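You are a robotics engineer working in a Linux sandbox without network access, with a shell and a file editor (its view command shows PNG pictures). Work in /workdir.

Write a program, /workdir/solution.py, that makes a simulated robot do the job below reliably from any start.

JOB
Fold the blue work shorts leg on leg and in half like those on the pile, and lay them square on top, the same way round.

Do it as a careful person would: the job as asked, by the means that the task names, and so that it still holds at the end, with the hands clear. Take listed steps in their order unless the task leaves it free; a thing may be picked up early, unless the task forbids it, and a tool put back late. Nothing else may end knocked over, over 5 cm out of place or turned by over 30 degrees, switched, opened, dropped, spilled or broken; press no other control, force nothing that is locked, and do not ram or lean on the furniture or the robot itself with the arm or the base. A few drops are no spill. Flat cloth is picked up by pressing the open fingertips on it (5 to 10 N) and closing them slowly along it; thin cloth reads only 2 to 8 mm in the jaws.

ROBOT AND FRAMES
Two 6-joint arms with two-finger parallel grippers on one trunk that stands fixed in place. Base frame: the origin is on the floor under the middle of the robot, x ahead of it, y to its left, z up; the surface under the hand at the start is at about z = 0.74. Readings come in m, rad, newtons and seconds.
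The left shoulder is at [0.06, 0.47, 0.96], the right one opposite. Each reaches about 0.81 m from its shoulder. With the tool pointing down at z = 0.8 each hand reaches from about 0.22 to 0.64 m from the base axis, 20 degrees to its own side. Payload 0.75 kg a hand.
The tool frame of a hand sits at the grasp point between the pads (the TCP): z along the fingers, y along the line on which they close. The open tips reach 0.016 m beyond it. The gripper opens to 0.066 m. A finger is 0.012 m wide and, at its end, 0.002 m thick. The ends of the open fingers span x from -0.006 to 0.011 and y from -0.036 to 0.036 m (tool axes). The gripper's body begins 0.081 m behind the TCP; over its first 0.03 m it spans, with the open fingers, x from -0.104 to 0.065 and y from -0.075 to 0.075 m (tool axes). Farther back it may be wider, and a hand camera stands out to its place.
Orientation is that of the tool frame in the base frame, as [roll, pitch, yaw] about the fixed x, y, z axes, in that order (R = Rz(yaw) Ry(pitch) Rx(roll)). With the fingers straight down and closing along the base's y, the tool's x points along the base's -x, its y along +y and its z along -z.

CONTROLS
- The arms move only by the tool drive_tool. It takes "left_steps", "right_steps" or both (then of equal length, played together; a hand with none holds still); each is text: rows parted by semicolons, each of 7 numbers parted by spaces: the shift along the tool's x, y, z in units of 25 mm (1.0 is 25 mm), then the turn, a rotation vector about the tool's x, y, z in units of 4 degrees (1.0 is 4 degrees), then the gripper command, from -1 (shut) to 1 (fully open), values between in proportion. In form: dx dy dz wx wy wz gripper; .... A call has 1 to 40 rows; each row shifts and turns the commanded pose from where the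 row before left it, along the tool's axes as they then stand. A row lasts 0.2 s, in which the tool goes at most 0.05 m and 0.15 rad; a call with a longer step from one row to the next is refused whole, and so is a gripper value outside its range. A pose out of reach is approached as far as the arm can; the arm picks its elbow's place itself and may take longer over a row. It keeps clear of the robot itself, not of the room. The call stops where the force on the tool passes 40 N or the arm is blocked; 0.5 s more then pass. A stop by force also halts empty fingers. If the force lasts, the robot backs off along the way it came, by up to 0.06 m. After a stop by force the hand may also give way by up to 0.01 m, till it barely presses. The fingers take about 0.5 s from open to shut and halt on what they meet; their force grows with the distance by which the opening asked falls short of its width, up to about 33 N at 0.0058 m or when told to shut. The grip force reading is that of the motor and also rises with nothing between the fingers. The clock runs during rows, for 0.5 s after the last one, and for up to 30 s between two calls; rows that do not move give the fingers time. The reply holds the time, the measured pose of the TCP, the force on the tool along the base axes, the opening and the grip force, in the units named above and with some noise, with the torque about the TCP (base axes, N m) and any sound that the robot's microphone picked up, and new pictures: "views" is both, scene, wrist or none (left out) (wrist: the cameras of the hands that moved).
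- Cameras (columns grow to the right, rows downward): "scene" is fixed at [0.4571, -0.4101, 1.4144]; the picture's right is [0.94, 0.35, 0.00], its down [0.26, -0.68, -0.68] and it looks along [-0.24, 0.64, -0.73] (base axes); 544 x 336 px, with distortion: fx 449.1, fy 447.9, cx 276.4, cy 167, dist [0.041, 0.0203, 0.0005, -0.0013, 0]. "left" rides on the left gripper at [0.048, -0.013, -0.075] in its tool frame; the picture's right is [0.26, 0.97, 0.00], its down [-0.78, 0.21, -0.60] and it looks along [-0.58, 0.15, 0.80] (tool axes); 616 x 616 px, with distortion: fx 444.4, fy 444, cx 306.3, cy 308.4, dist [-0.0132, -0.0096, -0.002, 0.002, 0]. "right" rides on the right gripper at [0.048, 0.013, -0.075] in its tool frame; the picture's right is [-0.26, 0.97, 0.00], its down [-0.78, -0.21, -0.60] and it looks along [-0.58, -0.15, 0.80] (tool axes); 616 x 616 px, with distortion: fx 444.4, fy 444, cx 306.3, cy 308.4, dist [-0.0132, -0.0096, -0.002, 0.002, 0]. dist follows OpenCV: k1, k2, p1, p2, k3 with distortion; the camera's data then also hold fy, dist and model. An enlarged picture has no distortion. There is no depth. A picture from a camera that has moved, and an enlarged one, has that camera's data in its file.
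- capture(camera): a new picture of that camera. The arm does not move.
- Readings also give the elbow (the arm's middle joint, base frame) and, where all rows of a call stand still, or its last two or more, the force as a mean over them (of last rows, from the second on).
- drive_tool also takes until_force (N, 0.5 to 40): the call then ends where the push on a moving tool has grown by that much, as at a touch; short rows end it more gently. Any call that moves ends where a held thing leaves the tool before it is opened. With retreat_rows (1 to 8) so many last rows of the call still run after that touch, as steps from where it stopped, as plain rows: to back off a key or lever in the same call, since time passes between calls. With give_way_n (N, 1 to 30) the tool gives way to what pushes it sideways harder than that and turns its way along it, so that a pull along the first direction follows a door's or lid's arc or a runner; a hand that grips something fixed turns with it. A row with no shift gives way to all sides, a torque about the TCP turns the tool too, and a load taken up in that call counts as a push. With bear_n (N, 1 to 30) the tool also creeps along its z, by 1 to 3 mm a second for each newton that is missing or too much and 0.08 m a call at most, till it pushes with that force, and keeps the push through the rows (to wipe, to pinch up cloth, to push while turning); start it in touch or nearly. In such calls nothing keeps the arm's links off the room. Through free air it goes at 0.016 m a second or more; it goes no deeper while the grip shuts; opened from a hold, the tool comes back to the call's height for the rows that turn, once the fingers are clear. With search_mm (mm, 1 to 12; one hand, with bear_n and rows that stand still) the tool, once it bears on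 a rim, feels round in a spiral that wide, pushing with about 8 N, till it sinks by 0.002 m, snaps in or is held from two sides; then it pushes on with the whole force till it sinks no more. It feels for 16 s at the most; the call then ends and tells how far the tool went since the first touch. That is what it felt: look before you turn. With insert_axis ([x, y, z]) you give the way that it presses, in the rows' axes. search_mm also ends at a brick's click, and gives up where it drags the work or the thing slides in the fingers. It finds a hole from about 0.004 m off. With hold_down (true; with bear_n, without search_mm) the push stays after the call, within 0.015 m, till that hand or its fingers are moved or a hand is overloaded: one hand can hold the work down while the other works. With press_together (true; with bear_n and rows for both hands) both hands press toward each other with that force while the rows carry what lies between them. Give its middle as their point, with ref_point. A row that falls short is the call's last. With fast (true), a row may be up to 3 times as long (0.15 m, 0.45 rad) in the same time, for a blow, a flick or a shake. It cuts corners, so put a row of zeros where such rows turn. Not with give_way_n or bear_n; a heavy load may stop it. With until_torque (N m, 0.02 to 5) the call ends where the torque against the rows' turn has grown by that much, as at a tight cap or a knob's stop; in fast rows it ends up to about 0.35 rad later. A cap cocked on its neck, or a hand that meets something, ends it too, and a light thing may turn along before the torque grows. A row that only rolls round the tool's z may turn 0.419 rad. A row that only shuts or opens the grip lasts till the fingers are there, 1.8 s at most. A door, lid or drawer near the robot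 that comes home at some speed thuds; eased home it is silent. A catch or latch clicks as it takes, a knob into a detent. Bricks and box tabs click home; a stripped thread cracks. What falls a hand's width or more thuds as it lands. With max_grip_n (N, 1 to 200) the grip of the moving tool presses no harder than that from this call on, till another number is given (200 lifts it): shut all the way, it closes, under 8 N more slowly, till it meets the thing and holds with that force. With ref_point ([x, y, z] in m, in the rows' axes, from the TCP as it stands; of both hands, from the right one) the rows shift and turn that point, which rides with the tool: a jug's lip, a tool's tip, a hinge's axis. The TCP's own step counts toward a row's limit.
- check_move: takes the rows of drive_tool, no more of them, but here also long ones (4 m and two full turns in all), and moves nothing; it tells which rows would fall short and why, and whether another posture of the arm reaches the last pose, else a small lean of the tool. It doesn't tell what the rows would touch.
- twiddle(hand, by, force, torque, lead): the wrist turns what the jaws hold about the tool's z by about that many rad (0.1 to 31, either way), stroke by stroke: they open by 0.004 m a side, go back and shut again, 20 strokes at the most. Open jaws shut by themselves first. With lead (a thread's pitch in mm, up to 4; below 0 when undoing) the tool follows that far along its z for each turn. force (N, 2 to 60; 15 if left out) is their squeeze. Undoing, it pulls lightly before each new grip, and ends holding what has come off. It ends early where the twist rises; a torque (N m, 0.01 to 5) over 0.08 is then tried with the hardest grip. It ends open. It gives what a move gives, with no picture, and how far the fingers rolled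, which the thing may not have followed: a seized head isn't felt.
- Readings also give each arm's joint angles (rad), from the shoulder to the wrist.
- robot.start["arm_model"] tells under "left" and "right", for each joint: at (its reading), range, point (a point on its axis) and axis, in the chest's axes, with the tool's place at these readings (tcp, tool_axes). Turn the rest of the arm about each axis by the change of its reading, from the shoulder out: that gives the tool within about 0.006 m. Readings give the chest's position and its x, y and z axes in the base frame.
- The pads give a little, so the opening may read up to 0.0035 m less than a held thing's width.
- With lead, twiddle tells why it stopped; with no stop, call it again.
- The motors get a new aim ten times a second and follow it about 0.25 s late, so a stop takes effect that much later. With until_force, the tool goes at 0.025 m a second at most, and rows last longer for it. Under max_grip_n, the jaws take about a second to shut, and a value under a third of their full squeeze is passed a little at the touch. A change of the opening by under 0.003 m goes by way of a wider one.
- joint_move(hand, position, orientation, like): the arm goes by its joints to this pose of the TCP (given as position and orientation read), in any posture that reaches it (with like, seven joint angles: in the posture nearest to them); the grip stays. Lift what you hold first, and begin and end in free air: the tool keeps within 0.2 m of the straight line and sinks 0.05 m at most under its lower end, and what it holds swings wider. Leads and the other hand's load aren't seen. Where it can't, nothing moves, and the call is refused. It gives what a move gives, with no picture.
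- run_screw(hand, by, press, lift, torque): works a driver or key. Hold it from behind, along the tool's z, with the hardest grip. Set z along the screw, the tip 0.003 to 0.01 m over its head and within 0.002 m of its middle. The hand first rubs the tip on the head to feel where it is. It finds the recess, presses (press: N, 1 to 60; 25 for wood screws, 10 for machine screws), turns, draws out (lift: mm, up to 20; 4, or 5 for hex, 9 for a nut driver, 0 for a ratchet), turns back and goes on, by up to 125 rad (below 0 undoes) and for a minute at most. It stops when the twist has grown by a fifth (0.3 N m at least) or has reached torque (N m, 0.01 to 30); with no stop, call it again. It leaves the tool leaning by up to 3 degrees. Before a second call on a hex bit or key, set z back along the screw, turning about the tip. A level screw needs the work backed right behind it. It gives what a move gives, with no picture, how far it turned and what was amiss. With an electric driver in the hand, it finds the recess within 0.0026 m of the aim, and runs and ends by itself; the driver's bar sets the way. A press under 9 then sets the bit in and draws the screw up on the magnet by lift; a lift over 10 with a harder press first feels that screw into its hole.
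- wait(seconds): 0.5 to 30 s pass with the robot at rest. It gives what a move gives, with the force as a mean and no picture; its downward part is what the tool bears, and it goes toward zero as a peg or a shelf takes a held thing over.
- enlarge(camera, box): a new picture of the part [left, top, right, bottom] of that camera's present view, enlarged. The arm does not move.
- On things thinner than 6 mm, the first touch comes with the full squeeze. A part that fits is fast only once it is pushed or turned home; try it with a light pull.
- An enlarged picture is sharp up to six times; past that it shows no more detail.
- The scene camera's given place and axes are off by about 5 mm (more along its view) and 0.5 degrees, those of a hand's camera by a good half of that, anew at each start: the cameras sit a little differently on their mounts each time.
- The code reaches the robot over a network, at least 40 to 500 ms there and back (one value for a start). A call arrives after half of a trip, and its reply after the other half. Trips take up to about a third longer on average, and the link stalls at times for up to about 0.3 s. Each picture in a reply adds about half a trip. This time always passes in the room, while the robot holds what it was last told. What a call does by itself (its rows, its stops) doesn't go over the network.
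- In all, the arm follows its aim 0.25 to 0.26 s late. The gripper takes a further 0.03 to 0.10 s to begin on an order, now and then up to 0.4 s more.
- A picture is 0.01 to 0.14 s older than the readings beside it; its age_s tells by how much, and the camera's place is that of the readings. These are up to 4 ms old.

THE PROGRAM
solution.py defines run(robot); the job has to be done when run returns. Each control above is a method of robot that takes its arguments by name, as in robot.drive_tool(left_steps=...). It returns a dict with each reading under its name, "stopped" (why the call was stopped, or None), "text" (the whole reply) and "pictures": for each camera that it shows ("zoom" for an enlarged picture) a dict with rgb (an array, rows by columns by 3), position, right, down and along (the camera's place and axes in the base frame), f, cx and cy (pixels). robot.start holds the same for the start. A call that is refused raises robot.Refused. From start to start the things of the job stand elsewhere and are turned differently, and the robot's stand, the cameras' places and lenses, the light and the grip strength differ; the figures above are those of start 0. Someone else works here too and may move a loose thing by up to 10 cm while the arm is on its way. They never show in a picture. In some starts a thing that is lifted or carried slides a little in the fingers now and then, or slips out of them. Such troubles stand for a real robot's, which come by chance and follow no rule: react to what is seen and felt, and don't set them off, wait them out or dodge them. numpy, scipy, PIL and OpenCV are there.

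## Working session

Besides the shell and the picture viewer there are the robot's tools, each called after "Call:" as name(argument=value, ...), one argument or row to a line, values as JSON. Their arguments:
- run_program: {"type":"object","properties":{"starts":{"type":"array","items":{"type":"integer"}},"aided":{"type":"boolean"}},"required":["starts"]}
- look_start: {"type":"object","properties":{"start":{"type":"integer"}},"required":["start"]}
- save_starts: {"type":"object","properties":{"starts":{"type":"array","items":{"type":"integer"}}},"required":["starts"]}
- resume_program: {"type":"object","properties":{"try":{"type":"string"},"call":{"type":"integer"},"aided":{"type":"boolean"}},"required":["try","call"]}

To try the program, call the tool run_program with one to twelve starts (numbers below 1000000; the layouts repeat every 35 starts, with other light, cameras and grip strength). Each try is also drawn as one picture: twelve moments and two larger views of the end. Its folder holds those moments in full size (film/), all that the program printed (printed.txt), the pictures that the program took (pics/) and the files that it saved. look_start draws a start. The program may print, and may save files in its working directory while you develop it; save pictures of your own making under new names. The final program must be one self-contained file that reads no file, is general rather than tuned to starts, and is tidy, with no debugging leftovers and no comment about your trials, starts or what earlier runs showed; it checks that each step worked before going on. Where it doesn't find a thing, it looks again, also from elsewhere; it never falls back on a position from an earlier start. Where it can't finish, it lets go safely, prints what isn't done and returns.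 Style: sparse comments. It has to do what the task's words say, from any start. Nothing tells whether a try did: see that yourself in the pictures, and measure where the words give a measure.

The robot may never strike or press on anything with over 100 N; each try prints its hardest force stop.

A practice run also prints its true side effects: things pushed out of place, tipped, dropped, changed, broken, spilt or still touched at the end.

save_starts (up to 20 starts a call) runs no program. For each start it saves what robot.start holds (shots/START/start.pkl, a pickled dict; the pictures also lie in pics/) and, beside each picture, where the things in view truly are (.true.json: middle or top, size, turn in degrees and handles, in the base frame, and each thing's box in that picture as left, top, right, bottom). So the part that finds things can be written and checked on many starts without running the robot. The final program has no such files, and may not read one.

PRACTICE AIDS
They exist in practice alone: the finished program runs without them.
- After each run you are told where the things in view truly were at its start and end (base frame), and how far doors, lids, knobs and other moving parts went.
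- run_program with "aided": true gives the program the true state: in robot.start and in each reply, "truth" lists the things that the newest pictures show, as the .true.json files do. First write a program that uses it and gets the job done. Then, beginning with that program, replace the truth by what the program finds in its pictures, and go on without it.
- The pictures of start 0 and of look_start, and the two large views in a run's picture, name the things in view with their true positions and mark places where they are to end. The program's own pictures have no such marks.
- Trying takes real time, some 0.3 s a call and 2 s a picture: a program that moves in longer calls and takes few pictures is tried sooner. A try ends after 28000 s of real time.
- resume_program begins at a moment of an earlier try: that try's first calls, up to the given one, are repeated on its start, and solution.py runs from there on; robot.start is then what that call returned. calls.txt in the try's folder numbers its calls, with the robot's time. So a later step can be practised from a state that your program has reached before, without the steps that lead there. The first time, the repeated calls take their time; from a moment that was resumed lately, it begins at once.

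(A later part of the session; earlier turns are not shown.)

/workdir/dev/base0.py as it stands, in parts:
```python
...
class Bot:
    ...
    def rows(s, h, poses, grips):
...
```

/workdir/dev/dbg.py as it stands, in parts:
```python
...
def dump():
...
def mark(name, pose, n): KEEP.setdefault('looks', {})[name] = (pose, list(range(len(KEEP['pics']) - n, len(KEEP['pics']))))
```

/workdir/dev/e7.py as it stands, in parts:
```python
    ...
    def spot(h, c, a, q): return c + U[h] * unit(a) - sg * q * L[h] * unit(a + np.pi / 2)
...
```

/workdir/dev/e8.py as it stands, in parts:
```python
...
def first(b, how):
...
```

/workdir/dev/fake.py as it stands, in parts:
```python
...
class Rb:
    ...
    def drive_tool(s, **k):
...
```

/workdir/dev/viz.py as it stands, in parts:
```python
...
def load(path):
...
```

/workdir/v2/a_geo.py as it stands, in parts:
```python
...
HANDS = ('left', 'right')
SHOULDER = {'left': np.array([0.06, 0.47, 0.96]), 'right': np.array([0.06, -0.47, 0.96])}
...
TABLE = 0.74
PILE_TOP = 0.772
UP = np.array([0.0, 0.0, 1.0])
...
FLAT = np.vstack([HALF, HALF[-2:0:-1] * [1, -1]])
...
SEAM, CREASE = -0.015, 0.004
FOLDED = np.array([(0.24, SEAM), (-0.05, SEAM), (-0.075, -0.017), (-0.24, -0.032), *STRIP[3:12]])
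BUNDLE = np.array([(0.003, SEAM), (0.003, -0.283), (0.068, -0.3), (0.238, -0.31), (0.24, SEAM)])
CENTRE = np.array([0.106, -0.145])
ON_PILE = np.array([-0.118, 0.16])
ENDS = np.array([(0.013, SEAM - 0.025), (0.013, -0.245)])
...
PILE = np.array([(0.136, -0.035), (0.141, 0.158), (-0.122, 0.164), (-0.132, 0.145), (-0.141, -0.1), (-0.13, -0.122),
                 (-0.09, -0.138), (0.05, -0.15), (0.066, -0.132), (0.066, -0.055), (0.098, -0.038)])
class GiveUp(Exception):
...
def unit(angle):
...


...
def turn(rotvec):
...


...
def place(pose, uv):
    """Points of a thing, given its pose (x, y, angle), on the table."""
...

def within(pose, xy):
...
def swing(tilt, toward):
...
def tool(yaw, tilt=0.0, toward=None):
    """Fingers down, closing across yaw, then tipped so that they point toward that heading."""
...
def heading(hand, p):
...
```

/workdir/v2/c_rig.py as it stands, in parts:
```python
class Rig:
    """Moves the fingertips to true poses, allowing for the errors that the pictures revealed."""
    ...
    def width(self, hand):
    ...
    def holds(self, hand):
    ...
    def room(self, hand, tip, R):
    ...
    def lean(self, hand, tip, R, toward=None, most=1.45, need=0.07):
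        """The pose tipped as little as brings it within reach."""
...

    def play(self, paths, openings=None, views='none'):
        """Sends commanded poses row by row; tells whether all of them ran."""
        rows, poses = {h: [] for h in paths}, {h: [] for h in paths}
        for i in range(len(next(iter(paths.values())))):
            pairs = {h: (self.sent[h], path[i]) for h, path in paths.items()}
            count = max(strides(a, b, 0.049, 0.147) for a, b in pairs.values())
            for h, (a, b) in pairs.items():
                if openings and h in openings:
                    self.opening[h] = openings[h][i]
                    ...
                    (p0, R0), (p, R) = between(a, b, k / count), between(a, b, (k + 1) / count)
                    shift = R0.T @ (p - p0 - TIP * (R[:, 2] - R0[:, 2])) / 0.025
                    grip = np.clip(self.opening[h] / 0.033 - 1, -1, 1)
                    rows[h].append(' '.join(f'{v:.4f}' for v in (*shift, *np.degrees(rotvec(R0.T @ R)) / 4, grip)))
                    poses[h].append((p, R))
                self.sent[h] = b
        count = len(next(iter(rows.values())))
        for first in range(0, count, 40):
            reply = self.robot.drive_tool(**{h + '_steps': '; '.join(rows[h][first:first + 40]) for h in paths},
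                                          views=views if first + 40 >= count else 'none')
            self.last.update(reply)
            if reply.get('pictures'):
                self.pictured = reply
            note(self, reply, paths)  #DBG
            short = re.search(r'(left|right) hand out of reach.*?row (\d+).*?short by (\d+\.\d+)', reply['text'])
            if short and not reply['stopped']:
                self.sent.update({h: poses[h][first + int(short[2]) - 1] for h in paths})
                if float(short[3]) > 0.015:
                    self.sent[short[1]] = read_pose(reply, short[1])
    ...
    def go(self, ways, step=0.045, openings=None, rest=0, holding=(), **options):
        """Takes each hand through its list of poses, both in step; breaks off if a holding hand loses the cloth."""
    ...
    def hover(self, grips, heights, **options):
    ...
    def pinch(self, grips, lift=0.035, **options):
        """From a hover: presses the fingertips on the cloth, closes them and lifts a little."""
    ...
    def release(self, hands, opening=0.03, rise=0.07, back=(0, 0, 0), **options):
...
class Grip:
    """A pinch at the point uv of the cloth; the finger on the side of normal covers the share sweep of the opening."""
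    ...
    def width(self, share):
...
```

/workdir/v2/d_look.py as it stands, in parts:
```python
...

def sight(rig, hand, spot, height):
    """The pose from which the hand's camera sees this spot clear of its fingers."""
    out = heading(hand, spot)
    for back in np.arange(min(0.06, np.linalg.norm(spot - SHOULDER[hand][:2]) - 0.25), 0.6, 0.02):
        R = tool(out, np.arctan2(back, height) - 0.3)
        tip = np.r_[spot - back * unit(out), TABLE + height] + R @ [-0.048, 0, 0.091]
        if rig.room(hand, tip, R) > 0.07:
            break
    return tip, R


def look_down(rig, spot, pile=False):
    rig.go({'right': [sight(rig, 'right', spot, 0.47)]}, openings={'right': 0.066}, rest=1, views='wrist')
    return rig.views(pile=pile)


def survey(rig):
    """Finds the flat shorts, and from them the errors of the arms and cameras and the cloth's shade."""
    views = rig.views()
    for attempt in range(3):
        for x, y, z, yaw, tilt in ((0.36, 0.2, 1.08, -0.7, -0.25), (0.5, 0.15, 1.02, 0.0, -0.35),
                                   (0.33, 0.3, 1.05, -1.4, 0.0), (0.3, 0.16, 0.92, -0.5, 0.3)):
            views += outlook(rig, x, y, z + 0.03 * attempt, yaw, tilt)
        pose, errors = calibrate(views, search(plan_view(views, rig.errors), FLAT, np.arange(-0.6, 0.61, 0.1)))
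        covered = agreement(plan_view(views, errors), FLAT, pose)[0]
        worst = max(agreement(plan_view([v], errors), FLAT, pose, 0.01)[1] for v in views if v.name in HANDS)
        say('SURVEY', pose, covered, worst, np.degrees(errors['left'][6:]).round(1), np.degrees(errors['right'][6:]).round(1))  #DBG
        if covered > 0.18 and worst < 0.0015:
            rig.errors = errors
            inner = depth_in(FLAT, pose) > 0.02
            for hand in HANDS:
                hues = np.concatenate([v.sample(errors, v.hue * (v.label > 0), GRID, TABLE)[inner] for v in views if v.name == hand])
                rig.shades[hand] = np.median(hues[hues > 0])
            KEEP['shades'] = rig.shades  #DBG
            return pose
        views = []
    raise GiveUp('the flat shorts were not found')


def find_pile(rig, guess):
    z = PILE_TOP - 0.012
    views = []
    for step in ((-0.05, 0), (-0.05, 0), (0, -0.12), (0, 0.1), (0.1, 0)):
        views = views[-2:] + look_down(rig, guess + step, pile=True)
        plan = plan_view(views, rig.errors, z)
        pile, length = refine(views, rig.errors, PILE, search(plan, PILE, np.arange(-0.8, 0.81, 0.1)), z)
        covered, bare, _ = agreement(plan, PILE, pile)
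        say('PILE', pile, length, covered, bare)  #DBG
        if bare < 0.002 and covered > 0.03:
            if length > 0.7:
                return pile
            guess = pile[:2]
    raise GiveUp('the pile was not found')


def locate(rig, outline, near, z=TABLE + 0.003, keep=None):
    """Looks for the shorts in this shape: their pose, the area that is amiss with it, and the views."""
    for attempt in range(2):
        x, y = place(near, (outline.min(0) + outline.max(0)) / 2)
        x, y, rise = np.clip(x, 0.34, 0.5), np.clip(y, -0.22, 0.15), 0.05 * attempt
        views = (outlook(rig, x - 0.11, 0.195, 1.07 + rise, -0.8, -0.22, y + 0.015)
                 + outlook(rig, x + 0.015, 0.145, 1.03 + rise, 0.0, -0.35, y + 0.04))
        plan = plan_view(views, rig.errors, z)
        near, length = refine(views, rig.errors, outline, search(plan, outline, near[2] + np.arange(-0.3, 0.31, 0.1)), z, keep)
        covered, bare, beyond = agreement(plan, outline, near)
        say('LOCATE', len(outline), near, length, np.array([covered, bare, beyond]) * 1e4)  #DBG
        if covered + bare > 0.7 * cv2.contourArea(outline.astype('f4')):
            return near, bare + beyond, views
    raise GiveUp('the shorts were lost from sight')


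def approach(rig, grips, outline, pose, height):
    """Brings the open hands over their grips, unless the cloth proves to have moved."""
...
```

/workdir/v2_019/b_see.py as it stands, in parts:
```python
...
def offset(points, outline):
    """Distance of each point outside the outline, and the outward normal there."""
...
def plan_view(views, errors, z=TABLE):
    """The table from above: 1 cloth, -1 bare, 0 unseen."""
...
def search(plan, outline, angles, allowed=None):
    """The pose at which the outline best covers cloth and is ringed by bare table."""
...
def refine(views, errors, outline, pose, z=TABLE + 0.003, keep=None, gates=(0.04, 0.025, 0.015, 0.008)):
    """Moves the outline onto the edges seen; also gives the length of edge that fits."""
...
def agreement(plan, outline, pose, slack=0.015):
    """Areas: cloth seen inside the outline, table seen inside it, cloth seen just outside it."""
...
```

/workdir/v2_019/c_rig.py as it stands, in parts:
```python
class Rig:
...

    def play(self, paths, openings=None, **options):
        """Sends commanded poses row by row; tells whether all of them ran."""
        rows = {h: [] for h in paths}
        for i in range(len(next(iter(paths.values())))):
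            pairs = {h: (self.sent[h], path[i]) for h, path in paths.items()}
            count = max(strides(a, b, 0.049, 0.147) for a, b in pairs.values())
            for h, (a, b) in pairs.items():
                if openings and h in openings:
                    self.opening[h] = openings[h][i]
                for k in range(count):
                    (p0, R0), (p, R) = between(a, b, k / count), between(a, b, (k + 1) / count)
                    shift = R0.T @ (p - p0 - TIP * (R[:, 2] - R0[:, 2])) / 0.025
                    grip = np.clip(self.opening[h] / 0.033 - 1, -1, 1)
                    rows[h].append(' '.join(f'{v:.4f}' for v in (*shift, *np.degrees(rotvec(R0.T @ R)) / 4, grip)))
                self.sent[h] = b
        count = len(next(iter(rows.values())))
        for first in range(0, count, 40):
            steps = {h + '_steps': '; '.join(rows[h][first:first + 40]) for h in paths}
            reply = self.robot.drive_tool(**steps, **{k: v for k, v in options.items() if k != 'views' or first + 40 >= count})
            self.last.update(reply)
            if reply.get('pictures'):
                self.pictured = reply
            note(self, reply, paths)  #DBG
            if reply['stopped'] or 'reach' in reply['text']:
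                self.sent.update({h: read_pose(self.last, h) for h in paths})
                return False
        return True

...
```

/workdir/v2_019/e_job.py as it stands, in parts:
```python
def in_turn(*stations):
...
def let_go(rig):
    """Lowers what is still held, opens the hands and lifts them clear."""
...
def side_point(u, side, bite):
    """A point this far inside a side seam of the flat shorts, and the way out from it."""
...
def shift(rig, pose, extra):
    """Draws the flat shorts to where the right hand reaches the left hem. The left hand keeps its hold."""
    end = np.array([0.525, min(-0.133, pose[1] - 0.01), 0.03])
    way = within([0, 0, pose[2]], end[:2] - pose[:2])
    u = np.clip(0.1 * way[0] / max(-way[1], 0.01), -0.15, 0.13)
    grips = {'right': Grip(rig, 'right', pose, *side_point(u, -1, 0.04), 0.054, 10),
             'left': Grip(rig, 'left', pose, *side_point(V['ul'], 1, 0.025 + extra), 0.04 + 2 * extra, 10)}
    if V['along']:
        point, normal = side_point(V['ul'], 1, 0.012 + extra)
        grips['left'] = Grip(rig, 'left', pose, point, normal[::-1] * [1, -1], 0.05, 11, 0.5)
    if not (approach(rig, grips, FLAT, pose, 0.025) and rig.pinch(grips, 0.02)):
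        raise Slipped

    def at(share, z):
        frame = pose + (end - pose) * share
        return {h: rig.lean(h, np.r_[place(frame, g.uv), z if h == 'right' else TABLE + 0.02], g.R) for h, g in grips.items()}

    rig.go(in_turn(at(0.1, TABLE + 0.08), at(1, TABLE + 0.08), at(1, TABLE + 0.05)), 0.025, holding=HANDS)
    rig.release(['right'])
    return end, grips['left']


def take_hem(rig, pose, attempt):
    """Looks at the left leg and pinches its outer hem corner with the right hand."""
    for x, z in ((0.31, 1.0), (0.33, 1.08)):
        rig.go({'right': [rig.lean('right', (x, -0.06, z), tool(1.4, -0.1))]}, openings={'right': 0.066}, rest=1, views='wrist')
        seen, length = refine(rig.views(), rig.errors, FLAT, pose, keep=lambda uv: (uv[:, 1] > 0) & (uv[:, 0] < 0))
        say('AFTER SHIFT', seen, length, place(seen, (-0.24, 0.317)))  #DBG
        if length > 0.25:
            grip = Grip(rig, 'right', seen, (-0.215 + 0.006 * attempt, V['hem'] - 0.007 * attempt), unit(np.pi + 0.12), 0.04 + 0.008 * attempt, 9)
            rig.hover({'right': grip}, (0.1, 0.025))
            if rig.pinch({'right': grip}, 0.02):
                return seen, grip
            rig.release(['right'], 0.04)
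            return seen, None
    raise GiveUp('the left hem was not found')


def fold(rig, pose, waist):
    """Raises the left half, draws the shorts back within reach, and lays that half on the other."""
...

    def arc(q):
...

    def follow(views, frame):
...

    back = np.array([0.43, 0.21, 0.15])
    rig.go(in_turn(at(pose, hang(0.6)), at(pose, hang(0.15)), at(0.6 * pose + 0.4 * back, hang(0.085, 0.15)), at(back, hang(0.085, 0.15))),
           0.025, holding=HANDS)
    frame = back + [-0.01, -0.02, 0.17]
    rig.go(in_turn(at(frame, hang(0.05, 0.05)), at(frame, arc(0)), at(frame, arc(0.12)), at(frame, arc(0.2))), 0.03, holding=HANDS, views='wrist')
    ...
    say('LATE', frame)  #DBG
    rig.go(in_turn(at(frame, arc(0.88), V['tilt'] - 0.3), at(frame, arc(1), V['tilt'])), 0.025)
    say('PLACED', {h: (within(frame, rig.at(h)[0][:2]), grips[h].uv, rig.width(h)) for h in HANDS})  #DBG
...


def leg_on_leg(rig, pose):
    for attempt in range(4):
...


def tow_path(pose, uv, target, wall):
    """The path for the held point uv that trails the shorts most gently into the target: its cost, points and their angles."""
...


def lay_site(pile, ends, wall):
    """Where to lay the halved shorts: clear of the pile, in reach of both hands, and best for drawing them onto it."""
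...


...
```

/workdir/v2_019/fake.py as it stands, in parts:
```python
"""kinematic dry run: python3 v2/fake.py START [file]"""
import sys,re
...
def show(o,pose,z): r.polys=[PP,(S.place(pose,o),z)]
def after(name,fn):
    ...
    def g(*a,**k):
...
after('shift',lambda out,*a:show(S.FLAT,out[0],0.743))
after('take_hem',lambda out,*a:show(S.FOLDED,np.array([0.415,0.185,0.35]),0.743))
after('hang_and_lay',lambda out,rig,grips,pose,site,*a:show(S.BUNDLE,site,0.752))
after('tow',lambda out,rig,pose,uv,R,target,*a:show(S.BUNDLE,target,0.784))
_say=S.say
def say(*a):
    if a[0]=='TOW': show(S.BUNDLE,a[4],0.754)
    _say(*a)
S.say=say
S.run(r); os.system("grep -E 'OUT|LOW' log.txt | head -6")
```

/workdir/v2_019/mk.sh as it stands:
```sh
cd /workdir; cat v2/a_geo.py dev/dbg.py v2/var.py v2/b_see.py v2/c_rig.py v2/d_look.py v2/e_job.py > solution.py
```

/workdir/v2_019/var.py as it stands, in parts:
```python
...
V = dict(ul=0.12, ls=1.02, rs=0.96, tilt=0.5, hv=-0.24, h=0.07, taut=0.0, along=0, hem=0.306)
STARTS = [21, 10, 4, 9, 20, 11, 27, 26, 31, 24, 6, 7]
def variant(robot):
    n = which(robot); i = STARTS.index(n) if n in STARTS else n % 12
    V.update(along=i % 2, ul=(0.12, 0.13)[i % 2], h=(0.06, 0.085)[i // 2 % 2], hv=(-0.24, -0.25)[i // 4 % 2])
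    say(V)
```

```bash
cd /workdir; python3 - <<'E'
def sub(f,a,b):
    s=open(f).read(); assert s.count(a)==1,(f,a,s.count(a)); open(f,'w').write(s.replace(a,b))
f='v2/c_rig.py'
sub(f,"def play(self, paths, openings=None, views='none'):","def play(self, paths, openings=None, **options):")
sub(f,"""            reply = self.robot.drive_tool(**{h + '_steps': '; '.join(rows[h][first:first + 40]) for h in paths},
                                          views=views if first + 40 >= count else 'none')
""","""            steps = {h + '_steps': '; '.join(rows[h][first:first + 40]) for h in paths}
            reply = self.robot.drive_tool(**steps, **(options if first + 40 >= count else {}))
""")
f='v2/e_job.py'
s=open(f).read()
s=s.replace("""    if V['along']:
        point, normal = side_point(V['ul'], 1, 0.012 + extra)
        grips['left'] = Grip(rig, 'left', pose, point, normal[::-1] * [1, -1], 0.05, 11, 0.5)
""","")
s=s.replace("V['ul']","0.12").replace("V['hem']","0.306").replace("V['ls']","1.02").replace("V['rs']","0.96").replace("V['tilt'] - 0.3","0.2").replace("V['tilt']","0.5")
s=s.replace("back = np.array([0.43, 0.21, 0.15])","back = np.array([0.43, 0.19, 0.15])").replace("frame = back + [-0.01, -0.02, 0.17]","frame = back + [-0.015, -0.02, 0.2]")
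s=s[:s.index("def lay_site")]+'''def lay_site(pile, wall):
    """Where to lay the halved shorts: clear of the pile, in reach of both hands, and best for drawing them onto it."""
    outline, sites = place(pile, PILE), []
    for angle, x in product(np.arange(0.0, 0.75, 0.1), np.arange(0.28, 0.58, 0.03)):
        for y in np.arange(-0.2, 0.25, 0.02):
            site = np.array([x, y, angle])
            laid = place(site, BUNDLE - (0.015, 0))
            reach = [np.linalg.norm(place(site, [end, end + (0.24, 0)]) - SHOULDER[h][:2], axis=1) for h, end in zip(HANDS, ENDS)]
            if (np.max(reach, 0) < (0.71, 0.75)).all() and min(offset(laid, outline)[0].min(), offset(outline, laid)[0].min()) > 0.03:
                if laid[:, 0].max() < wall - 0.02:
                    sites.append((tow_path(site, ENDS[1], on_top(pile), wall)[0], *site))
                break
    if not sites:
        raise GiveUp('there is no room to halve the shorts beside the pile')
    return np.array(min(sites)[1:])


def pinch_middle(rig, strip):
    """Pinches the strip at both ends of its crease; the right hand must hold both legs."""
    def grips_for(hands, crease, attempt):
        return {h: Grip(rig, h, strip, (crease, v + 0.008 * attempt * inward), (1, 0), 0.066, 15 + 2 * attempt, 0.5, tilt=0.3)
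                for h, v, inward in zip(HANDS, ENDS[:, 1], (-1, 1)) if h in hands}

    for _ in range(3):
        for crease in CREASE - np.array([0, 0.012, 0.024]):
            grips = missed = grips_for(HANDS, crease, 0)
            if grips['right'].room > 0.03:
                break
        if approach(rig, grips, FOLDED, strip, 0.035):
            break
        strip = find_strip(rig, strip)
    else:
        raise GiveUp('the shorts do not lie where they were seen')
    for attempt in range(1, 5):
        rig.pinch(missed, 0.065)
        hands = [h for h in HANDS if not rig.holds(h) or (h == 'right' and attempt < 3 and rig.width(h) < 0.0038)]
        if V.get('repinch') and attempt == 1: hands = V['repinch']  #DBG
        if not hands:
            return strip, grips
        rig.go({h: [g.pose(0.02, 1)] for h, g in grips.items()}, 0.02)
        rig.release(hands, 0.066, 0.06)
        missed = grips_for(hands, crease, attempt)
        grips = {**grips, **missed}
        rig.hover(missed, (0.08, 0.035))
    raise GiveUp('the shorts could not be picked up by the middle')


def hang_and_lay(rig, grips, strip, site):
    """Lifts the shorts by the crease till both halves hang together, and lays them down legs first."""
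    def at(frame, u, z):
        return {h: rig.lean(h, np.r_[place(frame, (u, g.uv[1])), TABLE + z], turn(UP * (frame[2] - strip[2])) @ g.R) for h, g in grips.items()}

    rig.go(in_turn(at(strip, grips['left'].uv[0], 0.27), at(site, 0.253, 0.27), at(site, 0.253, 0.25)), 0.025, rest=2, holding=HANDS)
    rig.go(in_turn(at(site, 0.193, 0.185), at(site, 0.118, 0.12), at(site, 0.033, 0.05), at(site, ENDS[0, 0], 0.024)), 0.02)
    rig.release(['left'])


def halve(rig, strip, site):
    """Halves the strip onto the site. The right hand keeps its hold, which is returned."""
    for _ in range(3):
        strip, grips = pinch_middle(rig, strip)
        try:
            hang_and_lay(rig, grips, strip, site)
            break
        except Slipped:
            let_go(rig)
            strip = find_strip(rig, strip)
    else:
        raise GiveUp('the shorts kept slipping from the fingers')
    views = look_down(rig, 'left', place(site, (0.12, -0.1)))
    pose, length = refine(views, rig.errors, BUNDLE, site, TABLE + 0.02, lambda uv: uv[:, 1] > -0.15)
    covered, bare, beyond = agreement(plan_view(views, rig.errors, TABLE + 0.012), BUNDLE, pose, 0.025)
    say('SEEN', pose - site, length, np.array([covered, bare, beyond]) * 1e4, rig.width('right'))  #DBG
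    mark('bundle', site, 1)  #DBG
    if bare + beyond > 0.012:
        raise GiveUp('the shorts did not fold neatly in half')
    return np.array([ENDS[1, 0], grips['right'].uv[1]]), turn(-UP * strip[2]) @ grips['right'].R


def take_corner(rig, near, pile):
    """Finds the halved shorts and pinches the right end of their crease."""
    for attempt in range(3):
        views = [view for step in ((-0.1, 0), (0, -0.08)) for view in look_down(rig, 'right', place(near, CENTRE + step))]
        z = TABLE + 0.02
        near = search(plan_view(views, rig.errors, z), BUNDLE, near[2] + np.arange(-0.6, 0.61, 0.1))
        near, length = refine(views, rig.errors, BUNDLE, near, z)
        say('CORNER', near, length)  #DBG
        uv = np.array([0.028 + 0.005 * attempt, -0.24])
        on_pile = offset(place(near, [uv]), place(pile, PILE))[0][0] < 0
        grip = Grip(rig, 'right', near, uv, (-1, 0), 0.06, 9, level=PILE_TOP if on_pile else TABLE)
        if length > 0.4:
            rig.hover({'right': grip}, (0.1, 0.035))
            if rig.pinch({'right': grip}, 0.03):
                return near, uv - (0.01, 0), turn(-UP * near[2]) @ grip.R
            rig.release(['right'], 0.06)
    raise GiveUp('the halved shorts could not be picked up again')


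def tow(rig, pose, uv, R, pile, wall):
    """Draws the halved shorts onto the pile by the right end of their crease."""
    def at(point, z, angle):
        return rig.lean('right', np.r_[point, z], swing(np.interp(point[0], (0.24, 0.34), (0.35, 0)), np.pi) @ turn(UP * angle) @ R)

    target = on_top(pile)
    for _ in range(3):
        _, path, angles = tow_path(pose, uv, target, wall)
        say('TOW', path[0], path[-1], 'expect', np.r_[path[-1] - place([0, 0, angles[-1]], uv), angles[-1]], 'target', target)  #DBG
        try:
            if V.get('drop'):  #DBG
                rig.go({'right': [at(path[i], TABLE + 0.07, angles[i]) for i in range(3, V.pop('drop'), 3)]}, 0.025, holding=['right'])  #DBG
                rig.release(['right'], rise=0.0); raise Slipped  #DBG
            rig.go({'right': [at(path[i], TABLE + 0.07, angles[i]) for i in range(3, len(path), 3)]}, 0.025, rest=1, holding=['right'])
            rig.go({'right': [at(path[-1], PILE_TOP + 0.02, target[2])]}, 0.02)
            break
        except Slipped:
            i = np.linalg.norm(path - rig.at('right')[0][:2], axis=1).argmin()
            if np.linalg.norm(path[i] - path[-1]) < 0.025:
                break
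            rig.release(['right'])
            pose, uv, R = take_corner(rig, np.r_[path[i] - place([0, 0, angles[i]], uv), angles[i]], pile)
    say('TOWED', within(target, rig.at('right')[0][:2]) - uv)  #DBG
    rig.release(['right'])


def inspect(rig, pile):
    target, z = on_top(pile), PILE_TOP + 0.012
    views = [view for step in ((-0.1, 0), (0, 0.1), (0, -0.1)) for view in look_down(rig, 'right', place(target, CENTRE + step))]
    mark('target', target, 3); KEEP['target'] = target; KEEP['on'] = ON_PILE  #DBG
    pose, length = refine(views, rig.errors, BUNDLE, target, z, lambda uv: uv[:, 1] > -0.22)
    covered, bare, beyond = agreement(plan_view(views, rig.errors, z), BUNDLE, pose, 0.02)
    KEEP['final'] = pose  #DBG
    off, turned = np.linalg.norm(place(pose, CENTRE) - place(target, CENTRE)), np.degrees(pose[2] - target[2])
    say('FINAL', within(target, place(pose, CENTRE)) - CENTRE, round(turned, 1), length, np.array([covered, bare, beyond]) * 1e4)  #DBG
    if covered < 0.05 or bare + beyond > 0.005 or off > 0.035 or abs(turned) > 12:
        raise GiveUp(f'the shorts do not lie neat and square on the pile ({off * 100:.1f} cm off, turned {turned:.0f} degrees)')
    print(f'Done: the shorts lie on the pile, {off * 100:.1f} cm off and turned {turned:.0f} degrees.')


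def run(robot):
    rig = Rig(robot)
    variant(robot)  #DBG
    try:
        flat = survey(rig)
        wall = flat[0] + 0.38
        strip = leg_on_leg(rig, flat)
        pile = find_pile(rig)
        site = lay_site(pile, wall)
        say('LAY AT', site, 'pile', pile)  #DBG
        uv, R = halve(rig, strip, site)
        pile = check_pile(rig, pile)
        tow(rig, site, uv, R, pile, wall)
        inspect(rig, pile)
    except (GiveUp, Slipped, robot.Refused) as trouble:
        print('Not done:', trouble)
        say('NOT DONE', repr(trouble))  #DBG
        let_go(rig)
    finally: dump()  #DBG
'''
a=s.index("def leg_on_leg"); b=s.index("def tow_path")
s=s[:a]+'''def find_strip(rig, near):
    strip, amiss = locate(rig, FOLDED, near)
    mark('strip', strip, 2)  #DBG
    if amiss > 0.008:
        raise GiveUp('the legs do not lie on each other')
    return strip


def leg_on_leg(rig, pose):
    for attempt in range(4):
        try:
            return find_strip(rig, fold(rig, *shift(rig, pose, 0.003 * attempt)))
        except Slipped:
            let_go(rig)
            pose, amiss = locate(rig, FLAT, pose)
            if amiss > 0.01:
                raise GiveUp('the shorts slipped and no longer lie flat')
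    raise GiveUp('the shorts could not be picked up')


def on_top(pile):
    return np.r_[place(pile, ON_PILE), pile[2]]


'''+s[b:]
open(f,'w').write(s)

f='v2/d_look.py'
sub(f,'''def look_down(rig, spot, pile=False):
    rig.go({'right': [sight(rig, 'right', spot, 0.47)]}, openings={'right': 0.066}, rest=1, views='wrist')
''','''def look_down(rig, hand, spot, pile=False):
    rig.go({hand: [sight(rig, hand, spot, 0.47 if hand == 'right' else 0.42)]}, openings={hand: 0.066}, rest=1, views='wrist')
''')
s=open(f).read()
a=s.index("def find_pile"); b=s.index("def locate")
s=s[:a]+'''def fit_pile(rig, views):
    """The pile's pose, and the length of its edge that was seen; none unless the shape is the pile's."""
    z = PILE_TOP - 0.012
    plan = plan_view(views, rig.errors, z)
    pile, length = refine(views, rig.errors, PILE, search(plan, PILE, np.arange(-0.8, 0.81, 0.1)), z)
    covered, bare, _ = agreement(plan, PILE, pile)
    say('PILE', pile, length, covered, bare)  #DBG
    return pile, length * (bare < 0.002 and covered > 0.03)


def find_pile(rig):
    views, guess = [], SHOULDER['right'][:2] + [0.35, -0.05]
    for step in ((-0.05, 0), (-0.05, 0), (0, -0.12), (0, 0.1), (0.1, 0)):
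        views = views[-2:] + look_down(rig, 'right', guess + step, pile=True)
        pile, length = fit_pile(rig, views)
        if length > 0.7:
            return pile
        if length:
            guess = pile[:2]
    raise GiveUp('the pile was not found')


def check_pile(rig, pile):
    """A last look from the left, too slanting to better the first one unless the pile has been moved."""
    seen, length = fit_pile(rig, look_down(rig, 'left', pile[:2], pile=True))
    say('CHECK', seen - pile, length)  #DBG
    rig.go({'left': [rig.lean('left', (0.35, 0.2, 1.05), tool(-0.7))]})
    return seen if length > 0.4 and np.linalg.norm((seen - pile)[:2]) > 0.035 else pile


'''+s[b:]
s=s.replace('''def locate(rig, outline, near, z=TABLE + 0.003, keep=None):
    """Looks for the shorts in this shape: their pose, the area that is amiss with it, and the views."""''','''def locate(rig, outline, near):
    """Looks for the shorts in this shape: their pose, and the area that is amiss with it."""''')
s=s.replace("plan = plan_view(views, rig.errors, z)\n        near, length = refine(views, rig.errors, outline, search(plan, outline, near[2] + np.arange(-0.3, 0.31, 0.1)), z, keep)","plan = plan_view(views, rig.errors, TABLE + 0.003)\n        near, length = refine(views, rig.errors, outline, search(plan, outline, near[2] + np.arange(-0.3, 0.31, 0.1)))")
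s=s.replace("return near, bare + beyond, views","return near, bare + beyond")
open(f,'w').write(s)

s=open('v2/fake.py').read()
s=s[:s.index("after('hang_and_lay'")]+'''after('hang_and_lay',lambda out,rig,grips,pose,site,*a:show(S.BUNDLE,site,0.752))
after('tow',lambda out,rig,pose,uv,R,pile,*a:show(S.BUNDLE,S.on_top(pile),0.784))
_tc=S.take_corner
def tc(rig,near,pile): show(S.BUNDLE,near,0.76); return _tc(rig,near,pile)
S.take_corner=tc
S.V.update(eval(os.environ.get('V','{}')))
S.run(r); os.system("grep -E 'OUT|LOW' log.txt | head -6")
'''
open('v2/fake.py','w').write(s.replace("[0.415,0.185,0.35]","[0.408,0.157,0.4]"))
open('v2/var.py','w').write("V = {}\ndef variant(robot):\n    pass\n")
E
sh v2/mk.sh; for s in 24 26 31 9; do python3 v2/fake.py $s; grep -E '^(LAY|CHECK|TOW|SEEN|FINAL|PILE)' /tmp/fk/log.txt; done; V="dict(drop=13,repinch=['right'])" python3 v2/fake.py 20; grep -E '^(LAY|CHECK|TOW|SEEN|FINAL|PILE|CORN|GRIP)' /tmp/fk/log.txt
```

```text
Done: the shorts lie on the pile, 0.1 cm off and turned 0 degrees.
PILE [ 0.441 -0.443 -0.298] 1.2 0.07402500000000001 0.0
LAY AT [0.43 0.06 0.2 ] pile [ 0.441 -0.443 -0.298]
SEEN [-0.004  0.001  0.   ] 0.54 [668.   0.   0.] 0.007
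PILE [ 0.439 -0.443 -0.297] 1.32 0.07345 0.0
CHECK [-0.002  0.     0.001] 1.32
TOW [ 0.491 -0.178] [ 0.316 -0.493] expect [ 0.371 -0.254 -0.281] target [ 0.375 -0.255 -0.298]
TOWED [-0.  0.]
FINAL [0.001 0.001] 0.1 0.8 [676.   0.   0.]
Done: the shorts lie on the pile, 0.2 cm off and turned 0 degrees.
PILE [ 0.385 -0.673 -0.383] 1.28 0.074325 0.0
LAY AT [ 0.37 -0.12  0.7 ] pile [ 0.385 -0.673 -0.383]
SEEN [-0.004  0.004  0.   ] 0.64 [664.25   0.     0.  ] 0.007
PILE [ 0.381 -0.669 -0.388] 0.68 0.034725 0.0
CHECK [-0.004  0.004 -0.006] 0.68
TOW [ 0.538 -0.299] [ 0.256 -0.713] expect [ 0.332 -0.48  -0.369] target [ 0.335 -0.481 -0.383]
TOWED [-0. -0.]
FINAL [0.001 0.001] 0.0 0.84 [677.75   0.     0.  ]
Done: the shorts lie on the pile, 0.1 cm off and turned 0 degrees.
PILE [ 0.493 -0.474 -0.087] 1.18 0.074175 0.0
LAY AT [ 0.37 -0.02  0.5 ] pile [ 0.493 -0.474 -0.087]
SEEN [-0.003  0.002 -0.   ] 0.62 [668.5   0.    0. ] 0.007
PILE [ 0.492 -0.473 -0.088] 1.18 0.07285 0.0
CHECK [-0.001  0.001 -0.002] 1.18
TOW [ 0.499 -0.229] [ 0.381 -0.549] expect [ 0.385 -0.304 -0.07 ] target [ 0.389 -0.304 -0.087]
TOWED [-0. -0.]
FINAL [0.001 0.001] 0.0 0.72 [677.5   0.    0. ]
Done: the shorts lie on the pile, 0.1 cm off and turned 0 degrees.
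PILE [ 0.343 -0.44   0.086] 0.7000000000000001 0.056825 0.0
LAY AT [0.37 0.04 0.3 ] pile [ 0.343 -0.44   0.086]
SEEN [-0.003  0.001 -0.001] 0.6 [667.5   0.    0. ] 0.007
PILE [ 0.342 -0.44   0.086] 1.1400000000000001 0.073575 0.0
CHECK [-0.001 -0.    -0.001] 1.1400000000000001
TOW [ 0.455 -0.19 ] [ 0.246 -0.533] expect [ 0.21  -0.291  0.092] target [ 0.212 -0.29   0.086]
TOWED [-0. -0.]
FINAL [0.001 0.001] 0.0 0.7000000000000001 [677.25   0.     0.  ]
Not done: the halved shorts could not be picked up again
GRIP right [ 0.456 -0.141  0.74 ] 0.336 skew 0 tilt 0 force 10
GRIP left [0.529 0.309 0.74 ] 0.411 skew 0 tilt 0 force 10
GRIP right [0.301 0.167 0.74 ] 0.072 skew 0 tilt 34 force 9
PILE [ 0.353 -0.455 -0.035] 0.84 0.06135 0.0
LAY AT [0.4  0.02 0.3 ] pile [ 0.353 -0.455 -0.035]
GRIP left [0.427 0.122 0.74 ] 0.359 skew 0 tilt 17 force 15
GRIP right [ 0.507 -0.067  0.74 ] 0.062 skew 0 tilt 17 force 15
GRIP right [ 0.504 -0.06   0.74 ] 0.06 skew 0 tilt 19 force 17
SEEN [-0.003  0.002 -0.003] 0.6 [668.25   0.     0.  ] 0.007
PILE [ 0.352 -0.454 -0.035] 1.24 0.0734 0.0
CHECK [-0.001  0.    -0.   ] 1.24
TOW [ 0.482 -0.203] [ 0.245 -0.528] expect [ 0.24  -0.291 -0.033] target [ 0.241 -0.291 -0.035]
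CORNER [ 0.    -0.335  0.212] 0.0
GRIP right [ 0.078 -0.564  0.74 ] 0.089 skew 0 tilt 5 force 9
CORNER [ 0.535 -0.925  0.812] 0.0
GRIP right [ 0.732 -1.066  0.74 ] -0.568 skew 0.3 tilt 48 force 9
CORNER [ 0.205 -0.73   0.612] 0.0
GRIP right [ 0.374 -0.905  0.74 ] 0.249 skew 0 tilt 0 force 9
```

```bash
cd /workdir; python3 - <<'E'
def sub(f,a,b):
    s=open(f).read(); assert s.count(a)==1,(f,a,s.count(a)); open(f,'w').write(s.replace(a,b))
f='v2/d_look.py'
s=open(f).read()
a=s.index("def sight"); b=s.index("def survey")
s=s[:a]+'''def look_down(rig, hand, spot, pile=False):
    """Looks at a spot past the hand's fingers, from as nearly above it as the arms allow."""
    out = heading(hand, spot)
    height, least = (0.47, 0.06) if hand == 'right' else (0.42, max(0.06, -0.08 - spot[1]))
    for back in np.arange(min(least, np.linalg.norm(spot - SHOULDER[hand][:2]) - 0.25), 1.0, 0.02):
        R = tool(out, np.arctan2(back, height) - 0.3)
        tip = np.r_[spot - back * unit(out), TABLE + height] + R @ [-0.048, 0, 0.091]
        if rig.room(hand, tip, R) > 0.07:
            break
    rig.go({hand: [(tip, R)]}, openings={hand: 0.066}, rest=1, views='wrist')
    return rig.views(pile=pile)


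'''+s[b:]
open(f,'w').write(s)
f='v2/e_job.py'
s=open(f).read()
a=s.index("def take_corner"); b=s.index("def tow(")
s=s[:a]+'''def take_corner(rig, pose, pile):
    """Finds the halved shorts and pinches the right end of their crease."""
    z = TABLE + 0.02
    for attempt in range(3):
        views = [view for step in ((-0.1, 0.08 * attempt), (0, -0.08)) for view in look_down(rig, 'right', place(pose, CENTRE + step))]
        seen, length = refine(views, rig.errors, BUNDLE, search(plan_view(views, rig.errors, z), BUNDLE, pose[2] + np.arange(-0.6, 0.61, 0.1)), z)
        say('CORNER', seen, length)  #DBG
        if length > 0.4:
            pose, uv = seen, np.array([0.028 + 0.005 * attempt, -0.24])
            on_pile = offset(place(pose, [uv]), place(pile, PILE))[0][0] < 0
            grip = Grip(rig, 'right', pose, uv, (-1, 0), 0.06, 9, level=PILE_TOP if on_pile else TABLE)
            rig.hover({'right': grip}, (0.1, 0.035))
            if rig.pinch({'right': grip}, 0.03):
                return pose, uv - (0.01, 0), turn(-UP * pose[2]) @ grip.R
            rig.release(['right'], 0.06)
    raise GiveUp('the halved shorts could not be picked up again')


'''+s[b:]
open(f,'w').write(s)
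sub('v2/fake.py',"show(S.BUNDLE,near,0.76)","show(S.BUNDLE,near,0.755)")
E
sh v2/mk.sh; for s in 24 26 ; do python3 v2/fake.py $s; grep -E '^(LAY|CHECK|TOW|SEEN|FINAL|PILE)|look_down l' /tmp/fk/log.txt; done; V="dict(drop=13,repinch=['right'])" python3 v2/fake.py 20; grep -E '^(LAY|CHECK|TOW|SEEN|FINAL|PILE|CORN|GRIP)|look_down l' /tmp/fk/log.txt; grep -h 'watch l' runs/019_*/log.txt | cut -c1-80 | sort -k6 | awk 'NR%5==0'; python3 - <<'E'
import pickle
C,K=pickle.load(open('/workdir/runs/019_start24/log.pkl','rb'))
for t,r in C:
    if t=='watch': print(r['left_position'],r['right_position'],r['right_elbow'])
E
```

```text
Done: the shorts lie on the pile, 0.1 cm off and turned 0 degrees.
PILE [ 0.441 -0.443 -0.298] 1.2 0.07402500000000001 0.0
LAY AT [0.43 0.06 0.2 ] pile [ 0.441 -0.443 -0.298]
#38 [93.6] look_down l p=[0.442 0.106 1.082] e=[-0.  0.  0.] tilt=13 F=[-0.5, 0.5, 0.2] w=0.066
SEEN [-0.004  0.001  0.   ] 0.54 [668.   0.   0.] 0.007
#39 [95.8] look_down l p=[ 0.289 -0.079  1.108] e=[0. 0. 0.] tilt=32 F=[-0.5, 0.5, 0.2] w=0.066
PILE [ 0.439 -0.443 -0.297] 1.36 0.07325000000000001 0.0
CHECK [-0.002  0.     0.001] 1.36
TOW [ 0.491 -0.178] [ 0.316 -0.493] expect [ 0.371 -0.254 -0.281] target [ 0.375 -0.255 -0.298]
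TOWED [-0.  0.]
FINAL [0.001 0.001] 0.1 0.8 [676.   0.   0.]
Done: the shorts lie on the pile, 0.2 cm off and turned 0 degrees.
PILE [ 0.385 -0.673 -0.383] 1.28 0.074325 0.0
LAY AT [ 0.37 -0.12  0.7 ] pile [ 0.385 -0.673 -0.383]
#38 [92.8] look_down l p=[0.386 0.058 1.089] e=[-0.  0. -0.] tilt=18 F=[0.5, 1.0, -0.5] w=0.066
SEEN [-0.004  0.004  0.   ] 0.64 [664.25   0.     0.  ] 0.007
#39 [95.0] look_down l p=[ 0.227 -0.118  1.123] e=[-0. -0. -0.] tilt=41 F=[0.5, 1.0, -0.5] w=0.066
PILE [ 0.382 -0.671 -0.383] 1.32 0.07195 0.0
CHECK [-0.003  0.003  0.   ] 1.32
TOW [ 0.538 -0.299] [ 0.256 -0.713] expect [ 0.332 -0.48  -0.369] target [ 0.335 -0.481 -0.383]
TOWED [-0. -0.]
FINAL [0.001 0.001] 0.0 0.84 [677.75   0.     0.  ]
Done: the shorts lie on the pile, 0.1 cm off and turned 0 degrees.
GRIP right [ 0.456 -0.141  0.74 ] 0.336 skew 0 tilt 0 force 10
GRIP left [0.529 0.309 0.74 ] 0.411 skew 0 tilt 0 force 10
GRIP right [0.301 0.167 0.74 ] 0.072 skew 0 tilt 34 force 9
PILE [ 0.353 -0.455 -0.035] 0.84 0.06135 0.0
LAY AT [0.4  0.02 0.3 ] pile [ 0.353 -0.455 -0.035]
GRIP left [0.427 0.122 0.74 ] 0.359 skew 0 tilt 17 force 15
GRIP right [ 0.507 -0.067  0.74 ] 0.062 skew 0 tilt 17 force 15
GRIP right [ 0.504 -0.06   0.74 ] 0.06 skew 0 tilt 19 force 17
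#45 [105.6] look_down l p=[0.413 0.098 1.084] e=[-0. -0.  0.] tilt=15 F=[-0.8, 0.1, 0.7] w=0.066
SEEN [-0.003  0.002 -0.003] 0.6 [668.25   0.     0.  ] 0.007
#46 [107.8] look_down l p=[ 0.236 -0.086  1.107] e=[-0. -0. -0.] tilt=31 F=[-0.8, 0.1, 0.7] w=0.066
PILE [ 0.352 -0.455 -0.037] 1.18 0.073475 0.0
CHECK [-0.001 -0.    -0.002] 1.18
TOW [ 0.482 -0.203] [ 0.245 -0.528] expect [ 0.24  -0.291 -0.033] target [ 0.241 -0.291 -0.035]
CORNER [ 0.317 -0.174  0.314] 1.26
GRIP right [ 0.418 -0.394  0.772] 0.491 skew 0 tilt 0 force 9
TOW [ 0.409 -0.397] [ 0.25  -0.531] expect [ 0.24  -0.291 -0.033] target [ 0.241 -0.291 -0.035]
TOWED [0. 0.]
FINAL [0.001 0.001] 0.1 0.74 [676.   0.   0.]
#43 [129.0] watch l p=[0.368 0.029 1.096] e=[-3.  3.  4.] tilt=20 F=[-5.4, 8.4, 
#41 [122.5] watch l p=[0.393 0.045 1.067] e=[ -3.  -3. -19.] tilt=15 F=[-1.0, 1.
#42 [120.1] watch l p=[0.411 0.068 1.07 ] e=[ -1.  -3. -17.] tilt=15 F=[-0.9, -0
#44 [133.3] watch l p=[ 0.226 -0.103  1.102] e=[ 0. -2. -9.] tilt=33 F=[3.0, -9.
#43 [120.2] watch l p=[ 0.248 -0.129  1.119] e=[-3.  6.  2.] tilt=40 F=[-4.0, 9.
#42 [117.0] watch l p=[ 0.272 -0.084  1.103] e=[ -2.   1. -13.] tilt=36 F=[3.8, 
#44 [131.3] watch l p=[ 0.285 -0.063  1.108] e=[-3.  3. -2.] tilt=32 F=[-2.7, 7.
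#44 [127.0] watch l p=[ 0.302 -0.038  1.088] e=[  0.  -2. -14.] tilt=26 F=[2.9, 
#43 [113.8] watch l p=[ 0.32  -0.053  1.091] e=[ -1.  -1. -17.] tilt=30 F=[3.5, 
#42 [130.5] watch l p=[ 0.328 -0.01   1.091] e=[-3.  2. -2.] tilt=21 F=[-4.7, 7.
#41 [109.3] watch l p=[ 0.345 -0.037  1.111] e=[-2.  3.  5.] tilt=30 F=[-4.0, 8.
[0.4065, 0.0981, 1.0834] [0.494, -0.2061, 0.7775] [0.2974, -0.3896, 1.1345]
[0.3777, 0.0525, 1.1074] [0.5484, -0.3023, 0.8233] [0.329, -0.4363, 1.099]
[0.3478, -0.0091, 1.1162] [0.5651, -0.4515, 0.8215] [0.3457, -0.5064, 1.0682]
[0.3173, -0.0444, 1.1218] [0.5024, -0.5537, 0.8069] [0.3081, -0.5684, 1.1145]
[0.3049, -0.0365, 1.106] [0.4261, -0.5515, 0.8114] [0.2425, -0.5661, 1.1838]
[0.2994, -0.0355, 1.1055] [0.3405, -0.4952, 0.8161] [0.1665, -0.5275, 1.2392]
```

Call:
run_program(
  starts=[700,701,702,703,705,708,712,713,714,715,716,717],
)

```text
start 700: the program ran to its end; ended at 137 s after 47 calls; force stops 0; side effects: none; picture: runs/020_start700/film.png
truly, at the start (base frame, m): blue work shorts middle [0.418, -0.01, 0.743]
truly, at the end (base frame, m): blue work shorts middle [0.44, -0.52, 0.783]; folded work shorts middle [0.453, -0.537, 0.764], turned -107.0 degrees; folded work shorts middle [0.444, -0.522, 0.748], turned -109.0 degrees
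Done: the shorts lie on the pile, 0.7 cm off and turned 4 degrees.

start 701: the program ran to its end; ended at 148 s after 47 calls; force stops 0; side effects: none; picture: runs/020_start701/film.png
truly, at the start (base frame, m): blue work shorts middle [0.418, -0.01, 0.743]
truly, at the end (base frame, m): blue work shorts middle [0.41, -0.515, 0.782]; folded work shorts middle [0.427, -0.535, 0.764], turned -100.0 degrees; folded work shorts middle [0.412, -0.525, 0.748], turned -103.0 degrees
Done: the shorts lie on the pile, 1.2 cm off and turned 1 degrees.

start 702: the program ran to its end; ended at 123 s after 47 calls; force stops 0; side effects: none; picture: runs/020_start702/film.png
truly, at the start (base frame, m): blue work shorts middle [0.418, -0.01, 0.743]
truly, at the end (base frame, m): blue work shorts middle [0.426, -0.562, 0.783]; folded work shorts middle [0.44, -0.582, 0.764], turned -106.0 degrees; folded work shorts middle [0.43, -0.568, 0.748], turned -108.0 degrees
Done: the shorts lie on the pile, 0.5 cm off and turned 1 degrees.

start 703: the program ran to its end; ended at 142 s after 47 calls; force stops 0; side effects: none; picture: runs/020_start703/film.png
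truly, at the start (base frame, m): blue work shorts middle [0.418, -0.01, 0.743]
truly, at the end (base frame, m): blue work shorts middle [0.433, -0.51, 0.783]; folded work shorts middle [0.447, -0.527, 0.764], turned -103.0 degrees; folded work shorts middle [0.435, -0.515, 0.748], turned -106.0 degrees
Done: the shorts lie on the pile, 0.4 cm off and turned 3 degrees.

start 705: the program ran to its end; ended at 128 s after 47 calls; force stops 0; side effects: none; picture: runs/020_start705/film.png
truly, at the start (base frame, m): blue work shorts middle [0.468, 0.09, 0.743]
truly, at the end (base frame, m): blue work shorts middle [0.363, -0.448, 0.783]; folded work shorts middle [0.388, -0.465, 0.764], turned -92.0 degrees; folded work shorts middle [0.367, -0.464, 0.748], turned -94.0 degrees
Done: the shorts lie on the pile, 1.4 cm off and turned 7 degrees.

start 708: the program ran to its end; ended at 136 s after 47 calls; force stops 0; side effects: none; picture: runs/020_start708/film.png
truly, at the start (base frame, m): blue work shorts middle [0.418, -0.06, 0.743]; folded work shorts middle [0.398, -0.564, 0.764], turned -84.0 degrees; folded work shorts middle [0.38, -0.564, 0.748], turned -87.0 degrees
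truly, at the end (base frame, m): blue work shorts middle [0.374, -0.542, 0.783]; folded work shorts middle [0.398, -0.564, 0.764], turned -84.0 degrees; folded work shorts middle [0.38, -0.564, 0.748], turned -87.0 degrees
Done: the shorts lie on the pile, 2.4 cm off and turned 5 degrees.

start 712: the program ran to its end; ended at 135 s after 49 calls; force stops 0; side effects: none; picture: runs/020_start712/film.png
truly, at the start (base frame, m): blue work shorts middle [0.468, 0.04, 0.743]
truly, at the end (base frame, m): blue work shorts middle [0.429, -0.509, 0.783]; folded work shorts middle [0.447, -0.525, 0.764], turned -88.0 degrees; folded work shorts middle [0.428, -0.527, 0.748], turned -91.0 degrees
Done: the shorts lie on the pile, 0.3 cm off and turned 4 degrees.

start 713: the program ran to its end; ended at 133 s after 47 calls; force stops 0; side effects: none; picture: runs/020_start713/film.png
truly, at the start (base frame, m): blue work shorts middle [0.418, -0.01, 0.743]; folded work shorts middle [0.397, -0.579, 0.764], turned -99.0 degrees; folded work shorts middle [0.38, -0.569, 0.748], turned -102.0 degrees
truly, at the end (base frame, m): blue work shorts middle [0.374, -0.56, 0.783]; folded work shorts middle [0.397, -0.579, 0.764], turned -99.0 degrees; folded work shorts middle [0.38, -0.569, 0.748], turned -102.0 degrees
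Done: the shorts lie on the pile, 1.3 cm off and turned 3 degrees.

start 714: the program ran to its end; ended at 144 s after 49 calls; force stops 0; side effects: none; picture: runs/020_start714/film.png
truly, at the start (base frame, m): blue work shorts middle [0.468, -0.06, 0.743]; folded work shorts middle [0.465, -0.62, 0.764], turned -101.0 degrees; folded work shorts middle [0.451, -0.608, 0.748], turned -104.0 degrees
truly, at the end (base frame, m): blue work shorts middle [0.453, -0.6, 0.783]; folded work shorts middle [0.465, -0.62, 0.764], turned -101.0 degrees; folded work shorts middle [0.451, -0.608, 0.748], turned -104.0 degrees
Done: the shorts lie on the pile, 1.2 cm off and turned 3 degrees.

start 715: the program ran to its end; ended at 123 s after 49 calls; force stops 0; side effects: none; picture: runs/020_start715/film.png
truly, at the start (base frame, m): blue work shorts middle [0.418, -0.06, 0.743]; folded work shorts middle [0.425, -0.578, 0.764], turned -84.0 degrees; folded work shorts middle [0.407, -0.578, 0.748], turned -86.0 degrees
truly, at the end (base frame, m): blue work shorts middle [0.405, -0.566, 0.783]; folded work shorts middle [0.425, -0.578, 0.764], turned -84.0 degrees; folded work shorts middle [0.407, -0.578, 0.748], turned -86.0 degrees
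Done: the shorts lie on the pile, 1.2 cm off and turned 2 degrees.

start 716: the program ran to its end; ended at 136 s after 47 calls; force stops 0; side effects: none; picture: runs/020_start716/film.png
truly, at the start (base frame, m): blue work shorts middle [0.418, -0.01, 0.743]; folded work shorts middle [0.448, -0.563, 0.764], turned -105.0 degrees; folded work shorts middle [0.436, -0.549, 0.748], turned -107.0 degrees
truly, at the end (base frame, m): blue work shorts middle [0.42, -0.538, 0.783]; folded work shorts middle [0.448, -0.563, 0.764], turned -105.0 degrees; folded work shorts middle [0.436, -0.549, 0.748], turned -107.0 degrees
Done: the shorts lie on the pile, 1.8 cm off and turned 8 degrees.

start 717: the program ran to its end; ended at 139 s after 49 calls; force stops 0; side effects: none; picture: runs/020_start717/film.png
truly, at the start (base frame, m): blue work shorts middle [0.418, -0.01, 0.743]; folded work shorts middle [0.427, -0.542, 0.764], turned -97.0 degrees; folded work shorts middle [0.409, -0.533, 0.748], turned -100.0 degrees
truly, at the end (base frame, m): blue work shorts middle [0.413, -0.518, 0.783]; folded work shorts middle [0.427, -0.542, 0.764], turned -97.0 degrees; folded work shorts middle [0.409, -0.533, 0.748], turned -100.0 degrees
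Done: the shorts lie on the pile, 0.8 cm off and turned 5 degrees.
```

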